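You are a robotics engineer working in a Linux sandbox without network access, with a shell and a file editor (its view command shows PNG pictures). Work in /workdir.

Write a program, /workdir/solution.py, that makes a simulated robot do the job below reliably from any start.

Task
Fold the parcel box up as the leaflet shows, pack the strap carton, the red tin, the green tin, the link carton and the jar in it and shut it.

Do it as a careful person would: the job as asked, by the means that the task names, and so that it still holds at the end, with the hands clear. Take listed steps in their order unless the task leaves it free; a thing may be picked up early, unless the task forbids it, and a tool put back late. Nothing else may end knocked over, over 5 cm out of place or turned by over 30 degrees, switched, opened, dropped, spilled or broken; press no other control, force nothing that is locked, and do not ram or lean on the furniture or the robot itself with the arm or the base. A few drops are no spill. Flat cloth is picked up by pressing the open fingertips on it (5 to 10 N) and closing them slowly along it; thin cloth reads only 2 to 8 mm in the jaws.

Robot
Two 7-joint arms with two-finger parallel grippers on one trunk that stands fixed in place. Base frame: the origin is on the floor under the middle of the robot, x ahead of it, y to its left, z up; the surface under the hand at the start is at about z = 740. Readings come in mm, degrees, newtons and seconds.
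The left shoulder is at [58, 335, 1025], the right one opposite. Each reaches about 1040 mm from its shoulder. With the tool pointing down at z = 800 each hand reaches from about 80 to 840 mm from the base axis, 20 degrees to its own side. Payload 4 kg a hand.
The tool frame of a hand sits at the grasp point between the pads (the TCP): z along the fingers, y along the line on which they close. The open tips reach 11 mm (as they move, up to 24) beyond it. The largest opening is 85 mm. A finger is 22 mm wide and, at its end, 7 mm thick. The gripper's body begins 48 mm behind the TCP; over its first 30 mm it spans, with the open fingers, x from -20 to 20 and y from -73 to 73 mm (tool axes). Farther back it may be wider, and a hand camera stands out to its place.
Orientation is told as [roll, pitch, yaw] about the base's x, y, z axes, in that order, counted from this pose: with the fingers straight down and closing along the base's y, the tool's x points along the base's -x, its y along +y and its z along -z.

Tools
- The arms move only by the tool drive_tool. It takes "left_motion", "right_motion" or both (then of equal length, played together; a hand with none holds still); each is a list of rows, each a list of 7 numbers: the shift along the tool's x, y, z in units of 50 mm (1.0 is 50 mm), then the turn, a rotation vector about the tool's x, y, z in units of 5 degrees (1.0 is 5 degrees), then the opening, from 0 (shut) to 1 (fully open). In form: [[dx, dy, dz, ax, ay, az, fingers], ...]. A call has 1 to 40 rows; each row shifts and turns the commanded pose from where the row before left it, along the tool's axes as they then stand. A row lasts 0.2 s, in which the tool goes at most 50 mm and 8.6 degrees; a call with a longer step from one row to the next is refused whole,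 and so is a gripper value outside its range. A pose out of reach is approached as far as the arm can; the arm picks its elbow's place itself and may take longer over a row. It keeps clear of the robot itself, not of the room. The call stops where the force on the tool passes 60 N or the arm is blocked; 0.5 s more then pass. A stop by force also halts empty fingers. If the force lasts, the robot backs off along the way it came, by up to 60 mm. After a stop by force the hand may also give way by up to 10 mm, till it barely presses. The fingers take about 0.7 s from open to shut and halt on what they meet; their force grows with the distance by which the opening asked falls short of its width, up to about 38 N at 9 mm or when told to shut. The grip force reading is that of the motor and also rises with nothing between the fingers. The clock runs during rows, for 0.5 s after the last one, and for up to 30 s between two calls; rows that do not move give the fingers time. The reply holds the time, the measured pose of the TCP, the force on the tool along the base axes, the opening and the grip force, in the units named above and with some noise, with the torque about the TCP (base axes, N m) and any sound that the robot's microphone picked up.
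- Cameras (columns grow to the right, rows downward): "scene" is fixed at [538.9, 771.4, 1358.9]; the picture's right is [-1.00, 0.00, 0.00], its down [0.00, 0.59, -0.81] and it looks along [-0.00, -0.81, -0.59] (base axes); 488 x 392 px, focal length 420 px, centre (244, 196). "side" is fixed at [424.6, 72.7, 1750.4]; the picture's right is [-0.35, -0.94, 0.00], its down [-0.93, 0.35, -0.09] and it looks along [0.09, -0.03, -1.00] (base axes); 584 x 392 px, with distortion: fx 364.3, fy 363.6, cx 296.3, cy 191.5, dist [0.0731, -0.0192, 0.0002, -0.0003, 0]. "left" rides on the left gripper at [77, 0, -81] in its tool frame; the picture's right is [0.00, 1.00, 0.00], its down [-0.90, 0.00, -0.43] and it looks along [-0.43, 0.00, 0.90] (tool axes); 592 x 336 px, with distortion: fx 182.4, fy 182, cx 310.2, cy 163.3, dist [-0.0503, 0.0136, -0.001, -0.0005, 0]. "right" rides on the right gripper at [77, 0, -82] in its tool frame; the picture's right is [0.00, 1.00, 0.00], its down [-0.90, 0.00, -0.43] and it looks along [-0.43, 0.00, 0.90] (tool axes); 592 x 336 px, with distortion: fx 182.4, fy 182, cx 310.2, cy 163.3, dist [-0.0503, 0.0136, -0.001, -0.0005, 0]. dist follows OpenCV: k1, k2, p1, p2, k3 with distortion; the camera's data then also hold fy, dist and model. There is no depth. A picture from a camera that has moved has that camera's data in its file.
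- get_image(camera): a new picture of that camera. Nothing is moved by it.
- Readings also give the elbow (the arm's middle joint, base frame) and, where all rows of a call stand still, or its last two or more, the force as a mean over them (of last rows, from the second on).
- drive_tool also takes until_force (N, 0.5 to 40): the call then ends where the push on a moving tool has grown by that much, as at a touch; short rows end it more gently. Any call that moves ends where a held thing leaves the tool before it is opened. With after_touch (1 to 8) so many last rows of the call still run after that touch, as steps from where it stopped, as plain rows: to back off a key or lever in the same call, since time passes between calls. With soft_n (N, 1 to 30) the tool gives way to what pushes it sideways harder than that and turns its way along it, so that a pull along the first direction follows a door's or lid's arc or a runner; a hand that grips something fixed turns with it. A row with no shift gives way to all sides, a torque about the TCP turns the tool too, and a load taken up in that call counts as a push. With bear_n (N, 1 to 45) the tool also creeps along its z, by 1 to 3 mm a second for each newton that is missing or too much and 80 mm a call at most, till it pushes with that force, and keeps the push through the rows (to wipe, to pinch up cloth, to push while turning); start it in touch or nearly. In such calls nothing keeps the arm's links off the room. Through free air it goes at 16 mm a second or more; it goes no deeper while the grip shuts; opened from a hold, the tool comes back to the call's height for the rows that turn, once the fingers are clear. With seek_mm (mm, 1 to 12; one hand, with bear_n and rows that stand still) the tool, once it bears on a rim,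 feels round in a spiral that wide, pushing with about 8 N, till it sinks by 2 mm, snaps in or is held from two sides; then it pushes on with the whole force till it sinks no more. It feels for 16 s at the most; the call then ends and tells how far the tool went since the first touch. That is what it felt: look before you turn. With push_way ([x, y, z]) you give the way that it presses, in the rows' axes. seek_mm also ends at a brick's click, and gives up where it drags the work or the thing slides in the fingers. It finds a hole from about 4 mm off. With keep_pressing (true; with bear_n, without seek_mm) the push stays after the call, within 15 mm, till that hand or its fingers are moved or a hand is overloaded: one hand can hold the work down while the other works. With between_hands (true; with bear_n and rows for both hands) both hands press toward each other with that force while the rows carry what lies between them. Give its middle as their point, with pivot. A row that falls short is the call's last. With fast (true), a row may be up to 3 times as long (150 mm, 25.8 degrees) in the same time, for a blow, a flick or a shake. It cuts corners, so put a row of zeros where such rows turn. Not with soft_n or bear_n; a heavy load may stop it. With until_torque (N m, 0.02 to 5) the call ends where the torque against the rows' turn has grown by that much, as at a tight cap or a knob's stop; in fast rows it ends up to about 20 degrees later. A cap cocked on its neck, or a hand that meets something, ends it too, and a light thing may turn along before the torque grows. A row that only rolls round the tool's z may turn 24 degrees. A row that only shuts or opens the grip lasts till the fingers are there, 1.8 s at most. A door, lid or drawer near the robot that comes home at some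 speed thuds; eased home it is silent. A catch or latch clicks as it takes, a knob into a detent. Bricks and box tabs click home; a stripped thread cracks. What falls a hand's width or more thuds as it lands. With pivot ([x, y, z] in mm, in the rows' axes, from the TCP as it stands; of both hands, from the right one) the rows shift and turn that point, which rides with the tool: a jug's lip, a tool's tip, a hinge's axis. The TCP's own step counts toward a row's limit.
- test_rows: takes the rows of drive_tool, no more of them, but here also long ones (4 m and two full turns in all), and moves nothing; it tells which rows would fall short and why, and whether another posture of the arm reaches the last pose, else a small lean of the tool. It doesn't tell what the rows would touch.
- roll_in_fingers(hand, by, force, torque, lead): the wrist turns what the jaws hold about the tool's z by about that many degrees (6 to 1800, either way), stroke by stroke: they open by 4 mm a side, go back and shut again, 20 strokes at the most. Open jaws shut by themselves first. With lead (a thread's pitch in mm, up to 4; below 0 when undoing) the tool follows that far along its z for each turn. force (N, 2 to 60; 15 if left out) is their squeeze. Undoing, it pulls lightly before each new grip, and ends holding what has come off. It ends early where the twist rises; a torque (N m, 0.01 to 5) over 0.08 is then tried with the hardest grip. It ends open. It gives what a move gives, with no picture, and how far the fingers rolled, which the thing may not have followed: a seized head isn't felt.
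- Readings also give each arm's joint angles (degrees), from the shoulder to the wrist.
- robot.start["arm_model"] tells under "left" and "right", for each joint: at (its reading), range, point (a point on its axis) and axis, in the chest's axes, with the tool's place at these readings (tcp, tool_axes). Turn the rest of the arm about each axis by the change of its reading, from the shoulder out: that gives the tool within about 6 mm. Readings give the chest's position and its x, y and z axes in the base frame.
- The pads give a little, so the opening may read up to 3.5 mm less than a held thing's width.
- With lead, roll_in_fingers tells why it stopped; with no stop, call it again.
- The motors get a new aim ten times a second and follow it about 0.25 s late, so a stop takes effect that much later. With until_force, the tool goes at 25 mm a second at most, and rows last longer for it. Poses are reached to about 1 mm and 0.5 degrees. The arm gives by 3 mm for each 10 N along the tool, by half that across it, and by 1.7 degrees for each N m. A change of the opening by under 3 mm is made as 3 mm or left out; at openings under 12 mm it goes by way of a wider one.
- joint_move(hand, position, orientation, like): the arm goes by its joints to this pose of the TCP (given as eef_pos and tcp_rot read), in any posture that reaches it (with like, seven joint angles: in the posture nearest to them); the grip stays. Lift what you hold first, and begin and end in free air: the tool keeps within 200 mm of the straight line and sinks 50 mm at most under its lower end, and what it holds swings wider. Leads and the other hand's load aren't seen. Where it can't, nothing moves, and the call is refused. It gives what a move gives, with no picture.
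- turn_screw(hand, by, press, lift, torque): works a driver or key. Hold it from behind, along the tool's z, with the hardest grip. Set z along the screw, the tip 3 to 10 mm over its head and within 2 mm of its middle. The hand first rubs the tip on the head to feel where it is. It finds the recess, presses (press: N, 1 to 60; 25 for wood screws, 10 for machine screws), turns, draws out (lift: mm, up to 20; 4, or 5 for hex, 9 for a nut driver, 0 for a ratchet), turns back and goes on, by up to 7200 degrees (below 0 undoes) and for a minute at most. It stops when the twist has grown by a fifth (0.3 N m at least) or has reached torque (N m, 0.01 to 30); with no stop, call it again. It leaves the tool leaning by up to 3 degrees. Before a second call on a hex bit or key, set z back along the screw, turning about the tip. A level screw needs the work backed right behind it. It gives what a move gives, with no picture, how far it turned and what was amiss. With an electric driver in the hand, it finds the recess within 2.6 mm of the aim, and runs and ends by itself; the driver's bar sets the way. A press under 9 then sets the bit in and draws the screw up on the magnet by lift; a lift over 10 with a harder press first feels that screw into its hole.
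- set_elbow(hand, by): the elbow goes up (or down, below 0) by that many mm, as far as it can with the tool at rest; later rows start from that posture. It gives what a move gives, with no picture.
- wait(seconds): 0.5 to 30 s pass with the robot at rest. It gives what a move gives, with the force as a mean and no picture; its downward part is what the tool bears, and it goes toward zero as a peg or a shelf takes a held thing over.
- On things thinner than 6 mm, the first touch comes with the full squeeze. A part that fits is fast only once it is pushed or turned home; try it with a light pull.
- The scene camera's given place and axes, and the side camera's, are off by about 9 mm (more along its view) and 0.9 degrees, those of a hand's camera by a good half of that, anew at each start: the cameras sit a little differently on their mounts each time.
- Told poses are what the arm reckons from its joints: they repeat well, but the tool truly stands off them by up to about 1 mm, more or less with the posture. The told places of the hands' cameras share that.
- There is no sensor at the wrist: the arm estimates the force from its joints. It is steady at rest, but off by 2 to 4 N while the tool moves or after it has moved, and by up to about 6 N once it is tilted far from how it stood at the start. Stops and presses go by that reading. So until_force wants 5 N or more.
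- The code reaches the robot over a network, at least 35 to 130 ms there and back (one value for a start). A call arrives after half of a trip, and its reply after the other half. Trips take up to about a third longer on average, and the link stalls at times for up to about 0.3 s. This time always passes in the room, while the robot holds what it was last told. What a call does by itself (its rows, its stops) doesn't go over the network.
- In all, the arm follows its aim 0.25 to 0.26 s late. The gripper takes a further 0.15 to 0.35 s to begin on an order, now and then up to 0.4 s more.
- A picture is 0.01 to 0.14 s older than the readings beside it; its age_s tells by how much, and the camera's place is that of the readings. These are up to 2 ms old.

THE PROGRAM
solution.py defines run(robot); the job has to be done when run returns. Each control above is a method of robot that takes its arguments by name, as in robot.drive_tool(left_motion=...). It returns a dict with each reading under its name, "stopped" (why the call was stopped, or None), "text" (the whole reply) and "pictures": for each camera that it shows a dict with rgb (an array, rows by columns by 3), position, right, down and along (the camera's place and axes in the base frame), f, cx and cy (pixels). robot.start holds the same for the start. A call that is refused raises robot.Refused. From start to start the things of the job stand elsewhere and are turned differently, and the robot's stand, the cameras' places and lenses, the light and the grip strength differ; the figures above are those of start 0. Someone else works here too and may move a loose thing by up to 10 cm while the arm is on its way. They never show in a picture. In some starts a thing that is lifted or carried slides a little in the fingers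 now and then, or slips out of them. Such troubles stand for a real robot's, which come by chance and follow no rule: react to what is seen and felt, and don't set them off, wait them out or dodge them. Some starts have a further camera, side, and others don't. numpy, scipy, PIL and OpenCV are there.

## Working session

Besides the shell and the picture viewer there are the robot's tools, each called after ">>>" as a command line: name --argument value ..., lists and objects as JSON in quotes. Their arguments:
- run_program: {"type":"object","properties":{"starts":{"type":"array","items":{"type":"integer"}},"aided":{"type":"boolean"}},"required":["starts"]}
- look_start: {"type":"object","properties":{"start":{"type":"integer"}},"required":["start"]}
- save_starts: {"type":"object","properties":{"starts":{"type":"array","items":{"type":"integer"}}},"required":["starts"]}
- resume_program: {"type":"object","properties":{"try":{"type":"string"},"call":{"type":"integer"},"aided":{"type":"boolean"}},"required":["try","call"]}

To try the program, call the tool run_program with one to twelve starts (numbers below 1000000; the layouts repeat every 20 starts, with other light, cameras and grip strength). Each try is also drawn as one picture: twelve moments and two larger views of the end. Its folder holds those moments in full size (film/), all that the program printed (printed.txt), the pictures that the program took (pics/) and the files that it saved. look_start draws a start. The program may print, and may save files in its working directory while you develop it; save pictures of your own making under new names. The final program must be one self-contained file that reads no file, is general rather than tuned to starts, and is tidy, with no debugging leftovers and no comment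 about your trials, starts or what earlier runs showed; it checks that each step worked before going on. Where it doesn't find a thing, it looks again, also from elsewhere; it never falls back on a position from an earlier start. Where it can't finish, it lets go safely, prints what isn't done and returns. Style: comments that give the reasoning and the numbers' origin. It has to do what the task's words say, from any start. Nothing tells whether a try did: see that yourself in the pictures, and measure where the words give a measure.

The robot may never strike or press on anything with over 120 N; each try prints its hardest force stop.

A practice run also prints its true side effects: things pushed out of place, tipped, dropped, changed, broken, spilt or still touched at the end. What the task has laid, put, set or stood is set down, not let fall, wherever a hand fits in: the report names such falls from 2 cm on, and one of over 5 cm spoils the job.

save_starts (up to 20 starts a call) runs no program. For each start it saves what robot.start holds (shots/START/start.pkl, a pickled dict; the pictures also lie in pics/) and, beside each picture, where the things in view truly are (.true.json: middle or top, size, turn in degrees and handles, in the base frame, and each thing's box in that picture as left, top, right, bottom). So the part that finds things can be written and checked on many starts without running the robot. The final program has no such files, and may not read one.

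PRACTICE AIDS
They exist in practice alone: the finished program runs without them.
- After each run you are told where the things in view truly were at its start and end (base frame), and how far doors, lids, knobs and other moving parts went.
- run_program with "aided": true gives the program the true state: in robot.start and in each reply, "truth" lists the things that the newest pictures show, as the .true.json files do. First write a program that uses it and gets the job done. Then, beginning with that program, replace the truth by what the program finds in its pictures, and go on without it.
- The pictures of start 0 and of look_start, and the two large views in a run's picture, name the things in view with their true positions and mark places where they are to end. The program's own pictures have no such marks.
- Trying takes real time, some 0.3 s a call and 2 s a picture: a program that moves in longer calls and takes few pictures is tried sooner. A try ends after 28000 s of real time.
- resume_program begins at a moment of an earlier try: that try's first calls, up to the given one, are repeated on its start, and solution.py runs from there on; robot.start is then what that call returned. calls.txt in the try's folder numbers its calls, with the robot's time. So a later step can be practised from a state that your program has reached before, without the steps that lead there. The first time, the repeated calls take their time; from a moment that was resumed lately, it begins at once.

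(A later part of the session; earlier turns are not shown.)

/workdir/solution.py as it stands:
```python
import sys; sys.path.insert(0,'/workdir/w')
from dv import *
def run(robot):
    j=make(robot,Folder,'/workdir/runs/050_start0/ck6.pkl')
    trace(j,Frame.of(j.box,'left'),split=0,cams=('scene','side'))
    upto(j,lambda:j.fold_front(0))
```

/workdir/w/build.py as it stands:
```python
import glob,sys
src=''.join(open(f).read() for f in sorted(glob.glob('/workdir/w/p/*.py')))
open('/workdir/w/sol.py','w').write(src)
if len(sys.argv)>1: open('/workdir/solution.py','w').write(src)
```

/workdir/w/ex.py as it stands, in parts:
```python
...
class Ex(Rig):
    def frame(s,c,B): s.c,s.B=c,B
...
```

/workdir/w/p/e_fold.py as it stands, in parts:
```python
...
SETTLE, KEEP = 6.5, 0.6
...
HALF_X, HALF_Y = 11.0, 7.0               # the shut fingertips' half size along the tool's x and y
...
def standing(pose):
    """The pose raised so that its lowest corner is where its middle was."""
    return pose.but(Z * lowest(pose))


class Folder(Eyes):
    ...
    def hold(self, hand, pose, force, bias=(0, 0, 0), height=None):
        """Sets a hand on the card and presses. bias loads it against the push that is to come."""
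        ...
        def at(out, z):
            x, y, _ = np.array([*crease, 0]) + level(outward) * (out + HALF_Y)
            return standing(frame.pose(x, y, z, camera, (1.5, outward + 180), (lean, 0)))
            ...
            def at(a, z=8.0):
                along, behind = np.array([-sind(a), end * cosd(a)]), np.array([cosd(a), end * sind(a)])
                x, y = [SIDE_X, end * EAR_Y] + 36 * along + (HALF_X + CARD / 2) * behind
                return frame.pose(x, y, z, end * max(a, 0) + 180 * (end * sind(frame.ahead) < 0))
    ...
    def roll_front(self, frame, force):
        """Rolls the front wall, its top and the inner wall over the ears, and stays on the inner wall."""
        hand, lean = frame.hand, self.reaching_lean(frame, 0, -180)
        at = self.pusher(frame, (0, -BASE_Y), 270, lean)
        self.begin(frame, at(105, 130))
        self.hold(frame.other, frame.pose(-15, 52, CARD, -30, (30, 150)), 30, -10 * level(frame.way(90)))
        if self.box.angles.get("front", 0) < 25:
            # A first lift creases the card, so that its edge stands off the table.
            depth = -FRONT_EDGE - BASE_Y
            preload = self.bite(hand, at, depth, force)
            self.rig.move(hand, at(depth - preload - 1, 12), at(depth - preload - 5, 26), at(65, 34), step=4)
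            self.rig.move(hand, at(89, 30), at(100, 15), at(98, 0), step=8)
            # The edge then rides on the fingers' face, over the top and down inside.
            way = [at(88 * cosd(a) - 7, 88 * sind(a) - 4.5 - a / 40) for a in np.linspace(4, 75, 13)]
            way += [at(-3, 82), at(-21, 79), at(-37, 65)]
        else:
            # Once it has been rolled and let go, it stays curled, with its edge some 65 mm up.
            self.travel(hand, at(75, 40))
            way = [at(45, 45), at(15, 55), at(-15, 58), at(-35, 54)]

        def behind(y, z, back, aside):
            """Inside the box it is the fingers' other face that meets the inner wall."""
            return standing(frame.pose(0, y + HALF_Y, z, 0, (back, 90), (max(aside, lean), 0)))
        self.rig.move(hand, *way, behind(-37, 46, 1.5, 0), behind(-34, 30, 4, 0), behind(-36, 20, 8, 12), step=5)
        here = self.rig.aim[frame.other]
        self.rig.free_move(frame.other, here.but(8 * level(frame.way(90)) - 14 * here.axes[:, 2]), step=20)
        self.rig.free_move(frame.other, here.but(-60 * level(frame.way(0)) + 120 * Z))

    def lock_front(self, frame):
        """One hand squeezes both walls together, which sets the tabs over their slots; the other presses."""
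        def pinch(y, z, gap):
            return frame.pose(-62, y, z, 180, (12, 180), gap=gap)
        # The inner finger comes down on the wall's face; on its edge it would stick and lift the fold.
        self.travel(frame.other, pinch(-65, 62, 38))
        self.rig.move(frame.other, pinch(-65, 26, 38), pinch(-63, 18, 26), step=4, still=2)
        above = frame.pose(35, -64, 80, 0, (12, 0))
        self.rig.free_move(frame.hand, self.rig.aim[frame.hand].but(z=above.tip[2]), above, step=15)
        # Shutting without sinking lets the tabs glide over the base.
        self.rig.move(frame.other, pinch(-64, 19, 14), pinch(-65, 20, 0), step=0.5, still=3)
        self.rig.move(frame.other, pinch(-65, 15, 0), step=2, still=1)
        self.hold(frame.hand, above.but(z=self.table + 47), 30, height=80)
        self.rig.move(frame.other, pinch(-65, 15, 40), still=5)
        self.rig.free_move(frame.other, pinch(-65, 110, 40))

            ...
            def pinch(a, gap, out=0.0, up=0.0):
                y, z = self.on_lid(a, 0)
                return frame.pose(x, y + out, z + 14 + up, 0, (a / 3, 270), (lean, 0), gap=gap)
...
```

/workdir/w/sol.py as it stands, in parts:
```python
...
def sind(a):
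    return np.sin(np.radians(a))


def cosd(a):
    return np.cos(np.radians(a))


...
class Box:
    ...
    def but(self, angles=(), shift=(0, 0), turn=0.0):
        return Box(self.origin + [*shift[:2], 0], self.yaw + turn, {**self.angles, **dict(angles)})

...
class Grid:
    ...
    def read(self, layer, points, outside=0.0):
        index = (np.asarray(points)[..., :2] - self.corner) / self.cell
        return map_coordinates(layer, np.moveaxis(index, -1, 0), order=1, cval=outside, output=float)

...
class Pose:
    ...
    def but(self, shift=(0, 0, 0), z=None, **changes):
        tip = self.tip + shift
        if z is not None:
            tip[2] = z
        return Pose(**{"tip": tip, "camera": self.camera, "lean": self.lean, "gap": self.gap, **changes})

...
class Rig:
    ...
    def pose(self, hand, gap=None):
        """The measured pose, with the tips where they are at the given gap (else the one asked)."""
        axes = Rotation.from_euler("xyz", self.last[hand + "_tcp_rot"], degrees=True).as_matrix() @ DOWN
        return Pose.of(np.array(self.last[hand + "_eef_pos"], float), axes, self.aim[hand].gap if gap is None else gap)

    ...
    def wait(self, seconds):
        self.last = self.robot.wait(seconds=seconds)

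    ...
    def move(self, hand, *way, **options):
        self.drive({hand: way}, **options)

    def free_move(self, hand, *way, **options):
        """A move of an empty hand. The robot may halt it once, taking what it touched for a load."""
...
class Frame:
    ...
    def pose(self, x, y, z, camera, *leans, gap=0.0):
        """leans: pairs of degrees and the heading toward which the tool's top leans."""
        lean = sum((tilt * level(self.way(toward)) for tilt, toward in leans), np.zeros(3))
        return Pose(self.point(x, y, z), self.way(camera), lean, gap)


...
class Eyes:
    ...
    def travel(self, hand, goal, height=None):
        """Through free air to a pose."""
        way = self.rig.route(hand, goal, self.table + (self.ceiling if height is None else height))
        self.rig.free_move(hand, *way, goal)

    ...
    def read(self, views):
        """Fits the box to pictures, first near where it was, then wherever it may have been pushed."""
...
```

```bash
cd /workdir/w; cat ../runs/053*/log.txt | sed 's/ BE[-+]=[0-9]*//g'
```

```text
  [-15.   52.   13.5] n158 l[   0.3 -181.   129.5] F[ 1.   0.1 -0.2] r[-15.   52.8  13.5] F[-2.6 -0.6  2.5] | [-0.3  0.3  2. ] 0.1 t0 S-=86 S+=87 FE+=77
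  [-15.   52.   -1.5] n161 l[   0.3 -181.2  129.6] F[ 1.  -0.  -0.4] r[-15.4  53.    7.4] F[-4.9 -4.6 16.2] | [-0.3  0.3  1. ] 0.1 t0 S-=86 S+=87 FE+=77
  [-15.   42.  -10.1] n164 l[   0.3 -181.2  129.6] F[ 1.  -0.  -0.4] r[-15.1  52.8   7.4] F[-4.   4.4 26.3] | [-0.3  0.3  1. ] 0.1 t0 S-=86 S+=87 FE+=77
  [  -0.  -173.7    6.2] n167 l[   1.  -174.2    4.6] F[ 0.9 -0.1  0.5] r[-15.1  52.8   7.4] F[-3.8  4.5 25.8] | [-0.3  0.3  1. ] 0.1 t0 S+=87 FE+=77
  [  -0.  -171.7   -3.8] n170 l[   0.3 -173.3    0. ] F[ 2.6 -4.6 13.5] r[-15.   52.7   7.4] F[-3.8  4.7 25.9] | [-0.3  0.3  1. ] 0.1 t0 S+=87 FE+=77
  [  -0.  -154.7   -3.8] n173 l[  -0.4 -164.9   -0.3] F[  3.  -16.9  14.8] r[-15.   52.6   7.4] F[-3.6  5.  25.6] | [-0.3  0.3  1. ] 0.1 t0 S+=87 FE+=77
  [  -0.  -151.8   -2.8] n176 l[  -0.4 -164.5   -0.1] F[  2.4 -20.8  13.7] r[-15.   52.7   7.4] F[-3.5  5.  25.5] | [-0.3  0.3  1. ] 0.1 t0 S+=87 FE+=77
  [  -0.  -141.    34.2] n179 l[   1.3 -150.1   33.1] F[  4.  -14.2   5.2] r[-15.1  54.1   7.3] F[-3.4  5.  25. ] | [-1.3  2.3  1. ] -0.9 t0 front=2 top=28 inner=15 FE-=83 S+=87 FE+=77
  [  -0.  -174.     0.2] n182 l[   0.6 -174.    -0.2] F[ 0.8 -0.   3.7] r[-15.   53.9   7.3] F[-3.5  4.5 25.4] | [-1.3  2.3  1. ] -0.9 t0 top=10 S+=87 FE+=77
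  [ -0.  -29.   23.2] n186 l[  0.9 -26.1  24. ] F[-0.9  0.1  6. ] r[-14.9  54.4   7.3] F[-2.6  4.6 25.2] | [-1.3  2.3  1. ] -0.9 t0 front=90 top=54 inner=77 S-=85 FE-=93 S+=85 FE+=93
  [-21.1  53.5   2.1] n189 l[  0.9 -26.4  24. ] F[-1.  -0.3  5.8] r[-17.1  54.4   7.8] F[ 2.  -0.5  8.1] | [-1.3  2.3  1. ] -0.9 t0 front=90 top=54 inner=77 S-=85 FE-=93 S+=85 FE+=93
  [-62. -65.  62.] n193 l[  1.1 -26.9  23.6] F[0.1 0.3 4.9] r[-62.9 -63.2  62.1] F[-2.6 -0.5  2.9] | [-1.3 -0.7  1. ] -0.9 t0 front=85 top=52 inner=76 S-=85 FE-=89 S+=85 FE+=89
  [-62. -63.  18.] n196 l[  0.8 -28.3  22.5] F[0.5 0.1 0.8] r[-61.9 -60.6  21. ] F[-1.4 -0.1  8.9] | [-1.3 -1.7  1. ] -0.9 t0 front=89 top=57 inner=92 S-=86 FE-=91 S+=86 FE+=91
  [-62. -65.  20.] n200 l[ 35.8 -63.7  78.6] F[1.8 0.1 1. ] r[-62.1 -63.8  19.6] F[0.5 0.9 2.4] | [-0.3  2.3  3. ] 0.1 t1 front=91 top=58 inner=121 S-=88 FE-=90 S+=88 FE+=90
  [-62. -65.  15.] n203 l[ 35.8 -63.8  78.7] F[1.7 0.2 1. ] r[-61.7 -63.3  18. ] F[-0.5 -2.1  8.3] | [-1.3  3.3  2. ] 0.1 t0 front=91 top=58 inner=121 S-=88 FE-=90 S+=88 FE+=90
  [ 35.  -64.   54.3] n206 l[ 35.6 -63.8  53.1] F[ 1.  -1.4  1.5] r[-61.7 -63.3  18. ] F[-0.5 -2.1  8.6] | [-1.3  3.3  2. ] 0.1 t0 front=91 top=58 inner=121 S-=88 FE-=90 S+=88 FE+=90
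  [ 35.  -64.   39.3] n209 l[ 35.2 -63.7  49.4] F[ 3.6 -5.4 22.6] r[-61.7 -63.1  17.9] F[-0.1 -1.1  7.5] | [-1.3  3.3  1. ] 0.1 t0 front=91 top=60 inner=120 S-=88 FE-=90 S+=88 FE+=90
  [ 35. -64.  36.] n212 l[ 35.1 -63.5  49.2] F[ 4.5 -7.1 29. ] r[-61.7 -63.   17.8] F[-0.3 -0.6  7.2] | [-1.3  3.3  1. ] 0.1 t0 front=91 top=61 inner=119 S-=88 FE-=90 S+=88 FE+=90
  [-62. -65.  15.] n215 l[ 35.3 -62.6  48.7] F[ 3.9 -6.  27.2] r[-62.6 -64.   15.8] F[-2.2  0.8  1. ] | [-1.3  3.3  1. ] 0.1 t0 front=91 top=70 inner=86 S-=88 FE-=90 S+=88 FE+=90
  [ 38.2 -62.4  63.4] n220 l[ 38.9 -61.5  62.7] F[ 1.6 -1.  -0.7] | [-1.3  8.3  2. ] -0.9 t0 front=52 top=40 inner=71 S-=86 FE-=84 S+=87 FE+=85
  [ 58. -64.  51.] n223 l[ 58.9 -63.6  50.3] F[ 0.8 -1.1 -0.7] | [-1.3  8.3  1. ] -0.9 t0 front=52 top=41 inner=72 S-=86 FE-=84 S+=87 FE+=84
  [ 58.  -64.   33.3] n226 l[ 58.8 -60.8  44.4] F[ 3.6 -3.  25.4] | [-1.3  8.3  2. ] -0.9 t0 front=52 top=45 inner=79 S-=90 FE-=87 S+=90 FE+=87
  [ 58. -64.  27.] n229 l[ 58.8 -60.6  44.3] F[ 5.  -4.8 37.9] | [-1.3  8.3  2. ] -0.9 t0 front=52 top=45 inner=79 S-=90 FE-=88 S+=90 FE+=88
  [ 58.8 -60.8  59.3] n232 l[ 59.6 -60.2  58.5] F[ 0.9 -1.3 -0.9] | [-1.3  8.3  2. ] -0.9 t0 front=52 top=40 inner=71 S-=86 FE-=84 S+=87 FE+=84
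  [-58. -64.  51.] n235 l[-57.3 -63.6  50.2] F[ 0.7 -0.6  1.6] | [-1.3  8.3  2. ] -0.9 t0 front=51 top=41 inner=74 S-=86 FE-=84 S+=87 FE+=84
  [-58.  -64.   33.3] n238 l[-57.1 -60.6  44.5] F[ 5.3 -1.8 21.7] | [-1.3  8.3  2. ] -0.9 t0 front=53 top=44 inner=80 S-=90 FE-=87 S+=90 FE+=87
  [-58.  -64.   23.8] n241 l[-57.2 -60.3  44.3] F[ 8.7 -5.9 38.2] | [-1.3  8.3  1. ] -0.9 t0 front=53 top=44 inner=80 S-=90 FE-=88 S+=90 FE+=88
```

```bash
cd /workdir/w; python3 - <<'EOF'
e=open('p/e_fold.py').read()
a=e.index("            # The edge then rides on the fingers' face"); b=e.index("        here = self.rig.aim[frame.other]")
e=e[:a]+'''            # The edge then rides up on the fingers' face.
            way = [at(88 * cosd(a) - 7, 88 * sind(a) - 4.5 - a / 40) for a in np.linspace(4, 75, 13)] + [at(4, 72)]
        else:
            # Once it has been rolled and let go, it stays curled, with its edge some 65 mm up.
            self.travel(hand, at(75, 40))
            way = [at(45, 45), at(15, 55)]
        # Pressed close to the fold, the narrow top is creased square and pushes the ears down.
        # Pressed at its edge alone, the inner wall would bend over the ears and leave the tabs too high.
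        self.rig.move(hand, *way, at(-3, 58), at(-17, 50), at(-21, 39), step=5)
        self.rig.wait(SETTLE)

        def behind(y, z, back, aside):
            """Inside the box it is the fingers' other face that meets the inner wall."""
            return standing(frame.pose(0, y + HALF_Y, z, 0, (back, 90), (max(aside, lean), 0)))
        self.rig.move(hand, at(-24, 44), behind(-42, 43, 1.5, 0), behind(-36, 30, 4, 0), behind(-37, 19, 8, 12), step=5)
'''+e[b:]
open('p/e_fold.py','w').write(e)
EOF
python3 build.py; sed -i 's/split=0/split=4,want=lambda p:18<p[2]<70 and p[1]>-100 or p[0]<-60 and p[2]<30/' ../solution.py
```

```text
(no output)
```

>>> resume_program --try "runs/050_start0" --call 154 --aided true

```text
start 0: the program ran to its end; ended at 482 s after 104 calls; force stops 0; side effects: post inner is still touched; picture: runs/054_start0/film.png
truly, at the start (base frame, mm): parcel box middle [448.0, 89.0, 741.0], turned -124.0 degrees; strap carton middle [559.0, 292.0, 749.0], turned -64.0 degrees; parcel box inside top [449.0, 88.0, 743.0], turned -124.0 degrees; red tin middle [723.0, 312.0, 752.0], turned -42.0 degrees; green tin middle [434.0, -157.0, 752.0], turned 77.0 degrees; link carton middle [637.0, -208.0, 749.0], turned -95.0 degrees; jar middle [735.0, -154.0, 754.0], turned 5.0 degrees; parcel box left side middle [521.0, 194.0, 741.0], turned to 0.0 degrees (shut 90.0, open 0.0); parcel box left front ear middle [444.0, 247.0, 741.0], turned to -0.0 degrees (shut 90.0, open 0.0); parcel box left back ear middle [595.0, 143.0, 741.0], turned to 0.0 degrees (shut 90.0, open 0.0); parcel box right lid wing middle [529.0, -110.0, 741.0], turned to 0.0 degrees (shut 90.0, open 0.0); parcel box front wall middle [373.0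, 140.0, 741.0], turned to -0.0 degrees (shut 90.0, open 0.0); parcel box wall top middle [353.0, 154.0, 741.0], turned to -0.0 degrees (shut 90.0, open 0.0); parcel box inner wall middle [333.0, 168.0, 741.0], turned to -0.0 degrees (shut 90.0, open 0.0); parcel box right back ear middle [450.0, -68.0, 741.0], turned to 0.0 degrees (shut 90.0, open 0.0); parcel box back wall middle [523.0, 37.0, 741.0], turned to -0.0 degrees (shut 90.0, open 0.0)
truly, at the end (base frame, mm): parcel box middle [505.0, 15.0, 741.0], turned -92.0 degrees; strap carton middle [559.0, 292.0, 749.0], turned -64.0 degrees; parcel box inside top [507.0, 15.0, 743.0], turned -92.0 degrees; red tin middle [723.0, 312.0, 752.0], turned -42.0 degrees; green tin middle [434.0, -157.0, 752.0], turned 77.0 degrees; link carton middle [637.0, -208.0, 749.0], turned -95.0 degrees; jar middle [735.0, -154.0, 754.0], turned 5.0 degrees; parcel box right front ear middle [451.0, -67.0, 764.0], turned to 122.1 degrees (shut 90.0, open 0.0); parcel box inner wall middle [447.0, 17.0, 785.0], turned to 4.0 degrees (shut 90.0, open 0.0); parcel box wall top middle [423.0, 18.0, 782.0], turned to 102.5 degrees (shut 90.0, open 0.0); parcel box front wall middle [427.0, 18.0, 761.0], turned to 67.1 degrees (shut 90.0, open 0.0); parcel box right side middle [502.0, -92.0, 763.0], turned to 88.2 degrees (shut 90.0, open 0.0); parcel box right back ear middle [571.0, -70.0, 764.0], turned to 82.5 degrees (shut 90.0, open 0.0); parcel box left front ear middle [456.0, 101.0, 764.0], turned to 122.2 degrees (shut 90.0, open 0.0); parcel box back wall middle [596.0, 12.0, 742.0], turned to -0.0 degrees (shut 90.0, open 0.0); parcel box left side middle [508.0, 122.0, 763.0], turned to 88.2 degrees (shut 90.0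, open 0.0)
truly, parts that move: parcel box left side turns from 90 (shut) to 0 (open) degrees: 0 at the start, 0 to 88.2 on the way, 88.2 at the end; parcel box left front ear turns from 90 (shut) to 0 (open) degrees: -0 at the start, -0 to 170.9 on the way, 122.2 at the end; parcel box left back ear turns from 90 (shut) to 0 (open) degrees: 0 at the start, 0 to 82.7 on the way, 82.5 at the end; parcel box right lid wing turns from 90 (shut) to 0 (open) degrees: 0 at the start, 0 to 0 on the way, 0 at the end; parcel box front wall turns from 90 (shut) to 0 (open) degrees: -0 at the start, -0 to 113 on the way, 67.1 at the end; parcel box wall top turns from 90 (shut) to 0 (open) degrees: -0 at the start, -0 to 139.1 on the way, 102.5 at the end; parcel box inner wall turns from 90 (shut) to 0 (open) degrees: -0 at the start, -7.6 to 14.9 on the way, 4 at the end; parcel box right back ear turns from 90 (shut) to 0 (open) degrees: 0 at the start, 0 to 82.7 on the way, 82.5 at the end
```

```bash
cd /workdir/w; cat ../runs/054*/log.txt | sed 's/ BE[-+]=[0-9]*//g'
```

```text
  [  0.  -55.   39.2] n168 l[ -0.  -52.6  48.2] F[ 0.9 -3.4 18.3] r[-15.1  54.3   7.3] F[-3.6  8.2 24.5] | [-1.3  2.3  1. ] -0.9 t0 front=102 top=52 inner=6 FE-=138 S+=74 FE+=149
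  [  0.  -52.   44.2] n172 l[ -0.  -50.5  48. ] F[-0.3 -2.7  9.5] r[-15.1  54.    7.3] F[-3.8  7.7 24.7] | [-1.3  2.3  1. ] -0.9 t0 front=105 top=48 inner=5 FE-=140 S+=66 FE+=141
  [  0.  -35.   43.2] n175 l[ -0.4 -36.9  45.3] F[ 1.1 -8.1  7.2] r[-15.1  54.    7.3] F[-3.8  7.7 24.8] | [-1.3  2.3  1. ] -0.9 t0 front=109 top=60 inner=7 FE-=153 S+=64 FE+=153
  [ -0.  -29.   30.5] n178 l[ -0.5 -27.2  34.5] F[ 2.  -1.3  8.9] r[-15.1  54.    7.3] F[-3.5  7.7 24. ] | [-1.3  2.3  1. ] -0.9 t0 front=112 top=84 inner=7 FE-=165 S+=60 FE+=165
  [  0.  -30.   22.2] n181 l[  0.1 -27.1  24.8] F[-0.6  1.1  6.7] r[-15.1  53.8   7.3] F[-3.9  7.3 24.8] | [-1.3  2.3  1. ] -0.9 t0 front=113 top=106 inner=7 S-=58 FE-=171 S+=58 FE+=171
  [-62. -65.  62.] n186 l[  1.  -27.8  23. ] F[-0.5  0.1  4.3] r[-63.3 -64.1  61.9] F[-0.6 -0.3  1. ] | [-1.3 -0.7  1. ] -0.9 t0 front=112 top=107 inner=7 S-=58 FE-=171 S+=58 FE+=171
  [-62. -65.  26.] n189 l[  1.  -29.3  22. ] F[0.2 0.7 3.2] r[-61.8 -61.1  30.9] F[-2.8  0.4  9.8] | [-1.3 -1.7  1. ] -0.9 t0 front=112 top=111 inner=6 S-=58 FE-=171 S+=58 FE+=171
  [-62. -63.  18.] n192 l[  0.7 -29.7  22. ] F[ 0.8 -0.6  2.9] r[-61.4 -55.2  28.8] F[-0.5  3.1 18.5] | [-1.3 -1.7  1. ] -0.9 t0 front=112 top=113 inner=4 S-=58 FE-=171 S+=58 FE+=171
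  [-62. -64.  19.] n196 l[ 35.6 -64.   79.3] F[ 0.5 -0.8  0.1] r[-61.  -58.2  29.3] F[-1.7  2.6 18.2] | [-2.3 -3.7  1. ] -0.9 t0 front=105 top=125 S-=65 FE-=170 S+=65 FE+=171
  [-62. -65.  20.] n199 l[ 35.6 -64.   79.4] F[ 0.4 -0.9  0.1] r[-61.  -61.7  29.3] F[-1.9 -2.3 18.2] | [-2.3 -3.7  1. ] -0.9 t0 front=100 top=138 inner=-7 S-=66 FE-=170 S+=66 FE+=170
  [-62. -65.  15.] n202 l[ 35.6 -64.2  79.4] F[ 0.5 -0.7  0. ] r[-61.  -61.8  29.3] F[-5.3 -4.4 28.5] | [-2.3 -3.7  1. ] -0.9 t0 front=100 top=138 inner=-7 S-=66 FE-=170 S+=67 FE+=170
  [ 35. -64.  80.] n205 l[ 35.6 -64.2  79.4] F[ 0.4 -0.8  0.1] r[-61.  -61.8  29.4] F[-5.1 -4.5 28.5] | [-2.3 -3.7  1. ] -0.9 t0 front=100 top=138 inner=-7 S-=66 FE-=170 S+=67 FE+=170
  [ 35. -64.  80.] n208 l[ 35.6 -64.2  79.5] F[ 0.4 -0.8  0.1] r[-61.  -61.8  29.4] F[-5.  -4.5 28.5] | [-2.3 -3.7  1. ] -0.9 t0 front=100 top=138 inner=-7 S-=66 FE-=170 S+=67 FE+=170
  [ 35.  -64.   54.3] n211 l[ 35.3 -64.3  53.2] F[ 0.8 -1.2  0.5] r[-61.  -61.8  29.4] F[-5.  -4.5 28.3] | [-2.3 -3.7  1. ] -0.9 t0 front=100 top=138 inner=-7 S-=67 FE-=170 S+=67 FE+=170
  [ 35.  -64.   39.3] n214 l[ 35.3 -64.2  45.6] F[ 2.  -4.1 15.2] r[-61.  -61.8  29.4] F[-4.7 -4.  28.2] | [-2.3 -2.7  1. ] -0.9 t0 front=100 top=139 inner=-7 S-=67 FE-=169 S+=67 FE+=170
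  [ 35.  -64.   29.5] n217 l[ 35.2 -64.1  45.4] F[ 4.7 -8.6 33.9] r[-60.9 -61.7  29.4] F[-4.5 -3.2 27.7] | [-2.3 -2.7  1. ] -0.9 t0 front=100 top=139 inner=-8 S-=67 FE-=170 S+=67 FE+=170
  [-62. -65.  15.] n220 l[ 35.1 -61.2  44.7] F[ 5.1 -7.1 32. ] r[-62.1 -61.2  19.6] F[-0.4  0.7  8.4] | [-2.3 -2.7  1. ] -0.9 t0 front=103 top=126 inner=2 S-=67 FE-=170 S+=68 FE+=171
  [ 38.  -56.3  58. ] n225 l[ 38.6 -56.4  57.4] F[ 1.1 -0.7 -1.3] | [-3.3  2.3  2. ] -1.9 t0 front=70 top=85 S-=69 FE-=107 S+=69 FE+=107
  [ 38.  -56.3  70. ] n228 l[ 38.7 -56.3  69.2] F[ 0.3 -0.  -0.6] | [-3.3  2.3  2. ] -1.9 t0 front=66 top=83 S-=69 FE-=103 S+=70 FE+=103
  [ 58. -64.  70.] n231 l[ 59.  -63.4  69.5] F[ 1.  -0.8 -1. ] | [-3.3  2.3  2. ] -1.9 t0 front=66 top=83 S-=69 FE-=103 S+=70 FE+=103
  [ 58. -64.  51.] n234 l[ 58.8 -63.1  51.4] F[-0.6 -0.7  3.9] | [-3.3  2.3  1. ] -1.9 t0 front=66 top=90 inner=2 S-=72 FE-=106 S+=72 FE+=106
  [ 58.  -64.   33.3] n237 l[ 58.7 -62.   44.8] F[ 3.8 -5.5 26.7] | [-3.3  2.3  1. ] -1.9 t0 front=65 top=104 inner=2 S-=86 FE-=121 S+=86 FE+=121
  [ 58. -64.  28.] n240 l[ 58.6 -61.1  44.6] F[ 5.1 -6.7 36.9] | [-3.3  2.3  1. ] -1.9 t0 front=67 top=104 inner=2 S-=86 FE-=129 S+=86 FE+=129
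  [ 58.7 -61.2  59.6] n243 l[ 59.2 -61.1  58.9] F[ 1.8 -0.9 -0.9] | [-3.3  3.3  1. ] -1.9 t0 front=64 top=83 inner=2 S-=86 FE-=103 S+=86 FE+=103
  [ 58.7 -61.2  70. ] n246 l[ 59.6 -61.8  69.9] F[-0.  -1.4  0. ] | [-3.3  3.3  1. ] -1.9 t0 front=64 top=83 inner=2 S-=86 FE-=103 S+=86 FE+=103
  [-58. -64.  70.] n249 l[-58.1 -64.   69.7] F[ 0.7 -0.7  1.4] | [-3.3  3.3  1. ] -1.9 t0 front=64 top=83 inner=2 S-=86 FE-=103 S+=86 FE+=103
  [-58. -64.  51.] n252 l[-57.6 -64.3  50.7] F[-0.5 -1.1  0.8] | [-3.3  3.3  1. ] -1.9 t0 front=65 top=94 inner=2 S-=86 FE-=102 S+=86 FE+=102
  [-58.  -64.   33.3] n255 l[-57.7 -62.3  45.2] F[ 5.  -4.9 22. ] | [-3.3  3.3  1. ] -1.9 t0 front=65 top=104 inner=3 S-=88 FE-=110 S+=88 FE+=110
  [-58.  -64.   24.1] n258 l[-57.8 -60.7  45. ] F[ 8.  -7.5 37.9] | [-3.3  3.3  1. ] -1.9 t0 front=67 top=102 inner=4 S-=88 FE-=122 S+=88 FE+=122
```

```bash
cd /workdir/w; python3 - <<'EOF'
e=open('p/e_fold.py').read()
a=e.index("            # The edge then rides up on"); b=e.index("        here = self.rig.aim[frame.other]")
e=e[:a]+'''            # The edge then rides on the fingers' face, up and over. Pushed lower down, the front
            # wall would go past upright and lever the sides apart.
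            way = [at(88 * cosd(a) - 7, 88 * sind(a) - 4.5 - a / 40) for a in np.linspace(4, 75, 13)]
            way += [at(-3, 82), at(-21, 78), at(-35, 64)]
        else:
            # Once it has been rolled and let go, it stays curled, with its edge some 65 mm up.
            self.travel(hand, at(75, 50))
            way = [at(35, 58), at(10, 64), at(-12, 64), at(-30, 58)]
        self.rig.move(hand, *way, standing(frame.pose(0, -33, 47, 0, (max(12, lean), 0))), step=5)
'''+e[b:]
a=e.index("        # The inner finger comes down"); b=e.index("        self.hold(frame.hand, above.but")
e=e[:a]+'''        # The inner finger comes down close to the fold, which squares the narrow top and pushes the
        # ears down. Pressed at its edge, the inner wall would bend over them and leave the tabs too high.
        self.travel(frame.other, pinch(-65.5, 62, 23))
        self.rig.move(frame.other, pinch(-65.5, 36, 23), step=3, still=6)
        above = frame.pose(35, -64, 80, 0, (12, 0))
        self.rig.free_move(frame.hand, self.rig.aim[frame.hand].but(z=above.tip[2]), above, step=15)
        self.rig.move(frame.other, pinch(-64.5, 21, 23), step=3, still=2)
        # Shutting without sinking lets the tabs glide over the base.
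        self.rig.move(frame.other, pinch(-65, 23, 14), pinch(-65, 24, 0), step=0.5, still=3)
        self.rig.move(frame.other, pinch(-65, 20, 0), step=2, still=1)
'''+e[b:]
e=e.replace("pinch(-65, 15, 40)","pinch(-65, 20, 40)")
open('p/e_fold.py','w').write(e)
EOF
python3 build.py; sed -i 's/split=4,want.*p\[2\]<30/split=0,want=lambda p:18<p[2]<65 and p[1]>-100/' ../solution.py; cat ../solution.py
```

```text
import sys; sys.path.insert(0,'/workdir/w')
from dv import *
def run(robot):
    j=make(robot,Folder,'/workdir/runs/050_start0/ck6.pkl')
    trace(j,Frame.of(j.box,'left'),split=0,want=lambda p:18<p[2]<65 and p[1]>-100,cams=('scene','side'))
    upto(j,lambda:j.fold_front(0))
```

>>> resume_program --try "runs/050_start0" --call 154 --aided true

```text
start 0: the program ran to its end; ended at 466 s after 70 calls; force stops 0; side effects: post inner is still touched; picture: runs/055_start0/film.png
truly, at the start (base frame, mm): parcel box middle [448.0, 89.0, 741.0], turned -124.0 degrees; strap carton middle [559.0, 292.0, 749.0], turned -64.0 degrees; parcel box inside top [449.0, 88.0, 743.0], turned -124.0 degrees; red tin middle [723.0, 312.0, 752.0], turned -42.0 degrees; green tin middle [434.0, -157.0, 752.0], turned 77.0 degrees; link carton middle [637.0, -208.0, 749.0], turned -95.0 degrees; jar middle [735.0, -154.0, 754.0], turned 5.0 degrees; parcel box left side middle [521.0, 194.0, 741.0], turned to 0.0 degrees (shut 90.0, open 0.0); parcel box left front ear middle [444.0, 247.0, 741.0], turned to -0.0 degrees (shut 90.0, open 0.0); parcel box left back ear middle [595.0, 143.0, 741.0], turned to 0.0 degrees (shut 90.0, open 0.0); parcel box right lid wing middle [529.0, -110.0, 741.0], turned to 0.0 degrees (shut 90.0, open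 0.0); parcel box front wall middle [373.0, 140.0, 741.0], turned to -0.0 degrees (shut 90.0, open 0.0); parcel box wall top middle [353.0, 154.0, 741.0], turned to -0.0 degrees (shut 90.0, open 0.0); parcel box inner wall middle [333.0, 168.0, 741.0], turned to -0.0 degrees (shut 90.0, open 0.0); parcel box right back ear middle [450.0, -68.0, 741.0], turned to 0.0 degrees (shut 90.0, open 0.0); parcel box back wall middle [523.0, 37.0, 741.0], turned to -0.0 degrees (shut 90.0, open 0.0)
truly, at the end (base frame, mm): parcel box middle [517.0, 14.0, 742.0], turned -93.0 degrees; strap carton middle [559.0, 292.0, 749.0], turned -64.0 degrees; parcel box inside top [519.0, 14.0, 743.0], turned -93.0 degrees; red tin middle [723.0, 312.0, 752.0], turned -42.0 degrees; green tin middle [434.0, -157.0, 752.0], turned 77.0 degrees; link carton middle [637.0, -208.0, 749.0], turned -95.0 degrees; jar middle [735.0, -154.0, 754.0], turned 5.0 degrees; parcel box right front ear middle [447.0, -62.0, 763.0], turned to 87.7 degrees (shut 90.0, open 0.0); parcel box inner wall middle [443.0, 17.0, 782.0], turned to 42.3 degrees (shut 90.0, open 0.0); parcel box wall top middle [421.0, 18.0, 776.0], turned to 79.4 degrees (shut 90.0, open 0.0); parcel box front wall middle [433.0, 18.0, 757.0], turned to 46.7 degrees (shut 90.0, open 0.0); parcel box right side middle [512.0, -92.0, 763.0], turned to 90.8 degrees (shut 90.0, open 0.0); parcel box left front ear middle [454.0, 96.0, 763.0], turned to 87.7 degrees (shut 90.0, open 0.0); parcel box right back ear middle [582.0, -71.0, 763.0], turned to 82.5 degrees (shut 90.0, open 0.0); parcel box back wall middle [608.0, 10.0, 742.0], turned to -0.2 degrees (shut 90.0, open 0.0); parcel box left side middle [522.0, 120.0, 763.0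], turned to 90.7 degrees (shut 90.0, open 0.0)
truly, parts that move: parcel box left side turns from 90 (shut) to 0 (open) degrees: 0 at the start, 0 to 90.8 on the way, 90.7 at the end; parcel box left front ear turns from 90 (shut) to 0 (open) degrees: -0 at the start, -0 to 103.4 on the way, 87.7 at the end; parcel box left back ear turns from 90 (shut) to 0 (open) degrees: 0 at the start, 0 to 82.7 on the way, 82.5 at the end; parcel box right lid wing turns from 90 (shut) to 0 (open) degrees: 0 at the start, 0 to 0 on the way, 0 at the end; parcel box front wall turns from 90 (shut) to 0 (open) degrees: -0 at the start, -0 to 91.6 on the way, 46.7 at the end; parcel box wall top turns from 90 (shut) to 0 (open) degrees: -0 at the start, -0 to 98.4 on the way, 79.4 at the end; parcel box inner wall turns from 90 (shut) to 0 (open) degrees: -0 at the start, -0 to 62.5 on the way, 42.3 at the end; parcel box right back ear turns from 90 (shut) to 0 (open) degrees: 0 at the start, 0 to 82.7 on the way, 82.5 at the end
```

```bash
cd /workdir/w; cat ../runs/055*/log.txt | sed 's/ BE[-+]=[0-9]*//g'
```

```text
  [ -0.  -33.   49.3] n168 l[ -0.3 -34.   51.9] F[-0.3 -5.4  8.4] r[-15.1  54.4   7.3] F[-3.9  8.  24.8] | [-1.3  2.3  1. ] -0.9 t0 front=92 top=56 inner=31 FE-=103 S+=83 FE+=100
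  [-62.  -65.5  62. ] n173 l[  0.  -31.9  50.9] F[-1.1 -2.6  5.6] r[-63.  -64.2  61.5] F[-1.8  0.3  2.1] | [-1.3  3.3  1. ] -0.9 t0 front=91 top=62 inner=27 S-=84 FE-=100 S+=84 FE+=100
  [-62.  -65.5  36. ] n176 l[  0.7 -33.1  48.6] F[-0.3 -0.3  1.4] r[-61.1 -60.2  42.5] F[ 0.1  2.3 11.5] | [-1.3  3.3  2. ] -0.9 t0 front=86 top=91 inner=25 S-=89 FE-=89 S+=89 FE+=89
  [-62.  -64.5  21. ] n180 l[ 35.8 -64.   79.3] F[ 0.5 -1.1  0. ] r[-60.7 -57.7  36.1] F[-2.   1.2 27.7] | [-1.3  3.3  2. ] -0.9 t0 front=88 top=98 inner=36 S-=90 FE-=90 S+=90 FE+=90
  [-62. -65.  24.] n183 l[ 35.8 -63.8  79.2] F[ 0.5 -1.2 -0. ] r[-60.6 -61.5  29.5] F[ 0.9  0.7 11.3] | [-1.3  3.3  1. ] -0.9 t0 front=88 top=96 inner=62 S-=90 FE-=90 S+=90 FE+=90
  [-62. -65.  20.] n186 l[ 35.8 -63.9  79.3] F[ 0.4 -1.5  0. ] r[-60.6 -61.4  29.5] F[-0.3 -1.3 19.6] | [-1.3  3.3  1. ] -0.9 t0 front=88 top=96 inner=62 S-=90 FE-=90 S+=90 FE+=90
  [ 35.  -64.   54.3] n189 l[ 35.6 -63.2  53.1] F[ 0.1 -0.6  1.3] r[-60.6 -61.4  29.5] F[-0.8 -1.6 19.7] | [-1.3  3.3  1. ] -0.9 t0 front=88 top=96 inner=62 S-=90 FE-=90 S+=90 FE+=90
  [ 35.  -64.   39.3] n192 l[ 35.2 -63.8  47.2] F[ 2.9 -5.1 19.8] r[-60.6 -61.4  29.5] F[-0.5 -0.9 18.8] | [-1.3  3.3  1. ] -0.9 t0 front=88 top=96 inner=62 S-=90 FE-=90 S+=90 FE+=90
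  [ 35.  -64.   34.2] n195 l[ 35.  -63.7  47. ] F[ 4.4 -7.6 30.1] r[-60.6 -61.3  29.5] F[-0.5 -0.6 18.5] | [-1.3  3.3  1. ] -0.9 t0 front=88 top=96 inner=62 S-=90 FE-=90 S+=90 FE+=90
  [-62. -65.  20.] n198 l[ 35.2 -63.   46.9] F[ 4.2 -7.  30.1] r[-61.9 -63.3  21.9] F[-1.6  0.9  4.6] | [-0.3  3.3  1. ] -0.9 t0 front=89 top=97 inner=50 S-=90 FE-=90 S+=90 FE+=90
  [ 38.1 -62.   61.8] n203 l[ 38.5 -61.3  61.1] F[ 1.1 -0.4 -0.7] | [-1.3 13.3  2. ] -1.9 t0 front=53 top=56 inner=35 S-=86 FE-=84 S+=87 FE+=85
  [ 58. -64.  51.] n206 l[ 58.6 -63.1  51.4] F[ 0.6 -2.   2. ] | [-1.3 13.3  1. ] -1.9 t0 front=50 top=66 inner=38 S-=86 FE-=84 S+=87 FE+=84
  [ 58.  -64.   33.3] n209 l[ 58.4 -63.   42.6] F[ 0.4 -3.2 21.1] | [-1.3 13.3  2. ] -1.9 t1 front=45 top=80 inner=42 S-=91 FE-=87 S+=91 FE+=87
  [ 58.  -64.   23.2] n212 l[ 58.3 -62.8  41.8] F[ 3.3 -9.4 41.2] | [-1.3 13.3  2. ] -1.9 t1 front=44 top=86 inner=36 S-=91 FE-=87 S+=91 FE+=87
  [ 58.4 -62.9  56.8] n215 l[ 59.1 -62.5  56. ] F[-0.5 -1.2 -1.1] | [-2.3 15.3  2. ] -2.9 t0 front=47 top=60 inner=37 S-=86 FE-=83 S+=87 FE+=84
  [-58. -64.  51.] n218 l[-58.  -64.2  50.6] F[ 1.8 -0.2  2. ] | [-2.3 15.3  2. ] -2.9 t0 front=47 top=69 inner=40 S-=86 FE-=83 S+=87 FE+=84
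  [-58.  -64.   33.3] n221 l[-58.5 -61.6  43.6] F[ 3.4 -2.5 20.1] | [-2.3 15.3  2. ] -2.9 t0 front=47 top=79 inner=43 S-=91 FE-=87 S+=91 FE+=87
  [-58.  -64.   22.1] n224 l[-58.7 -61.5  43.3] F[ 7.5 -7.7 40.1] | [-2.3 15.3  2. ] -2.9 t0 front=47 top=79 inner=42 S-=91 FE-=88 S+=91 FE+=88
```

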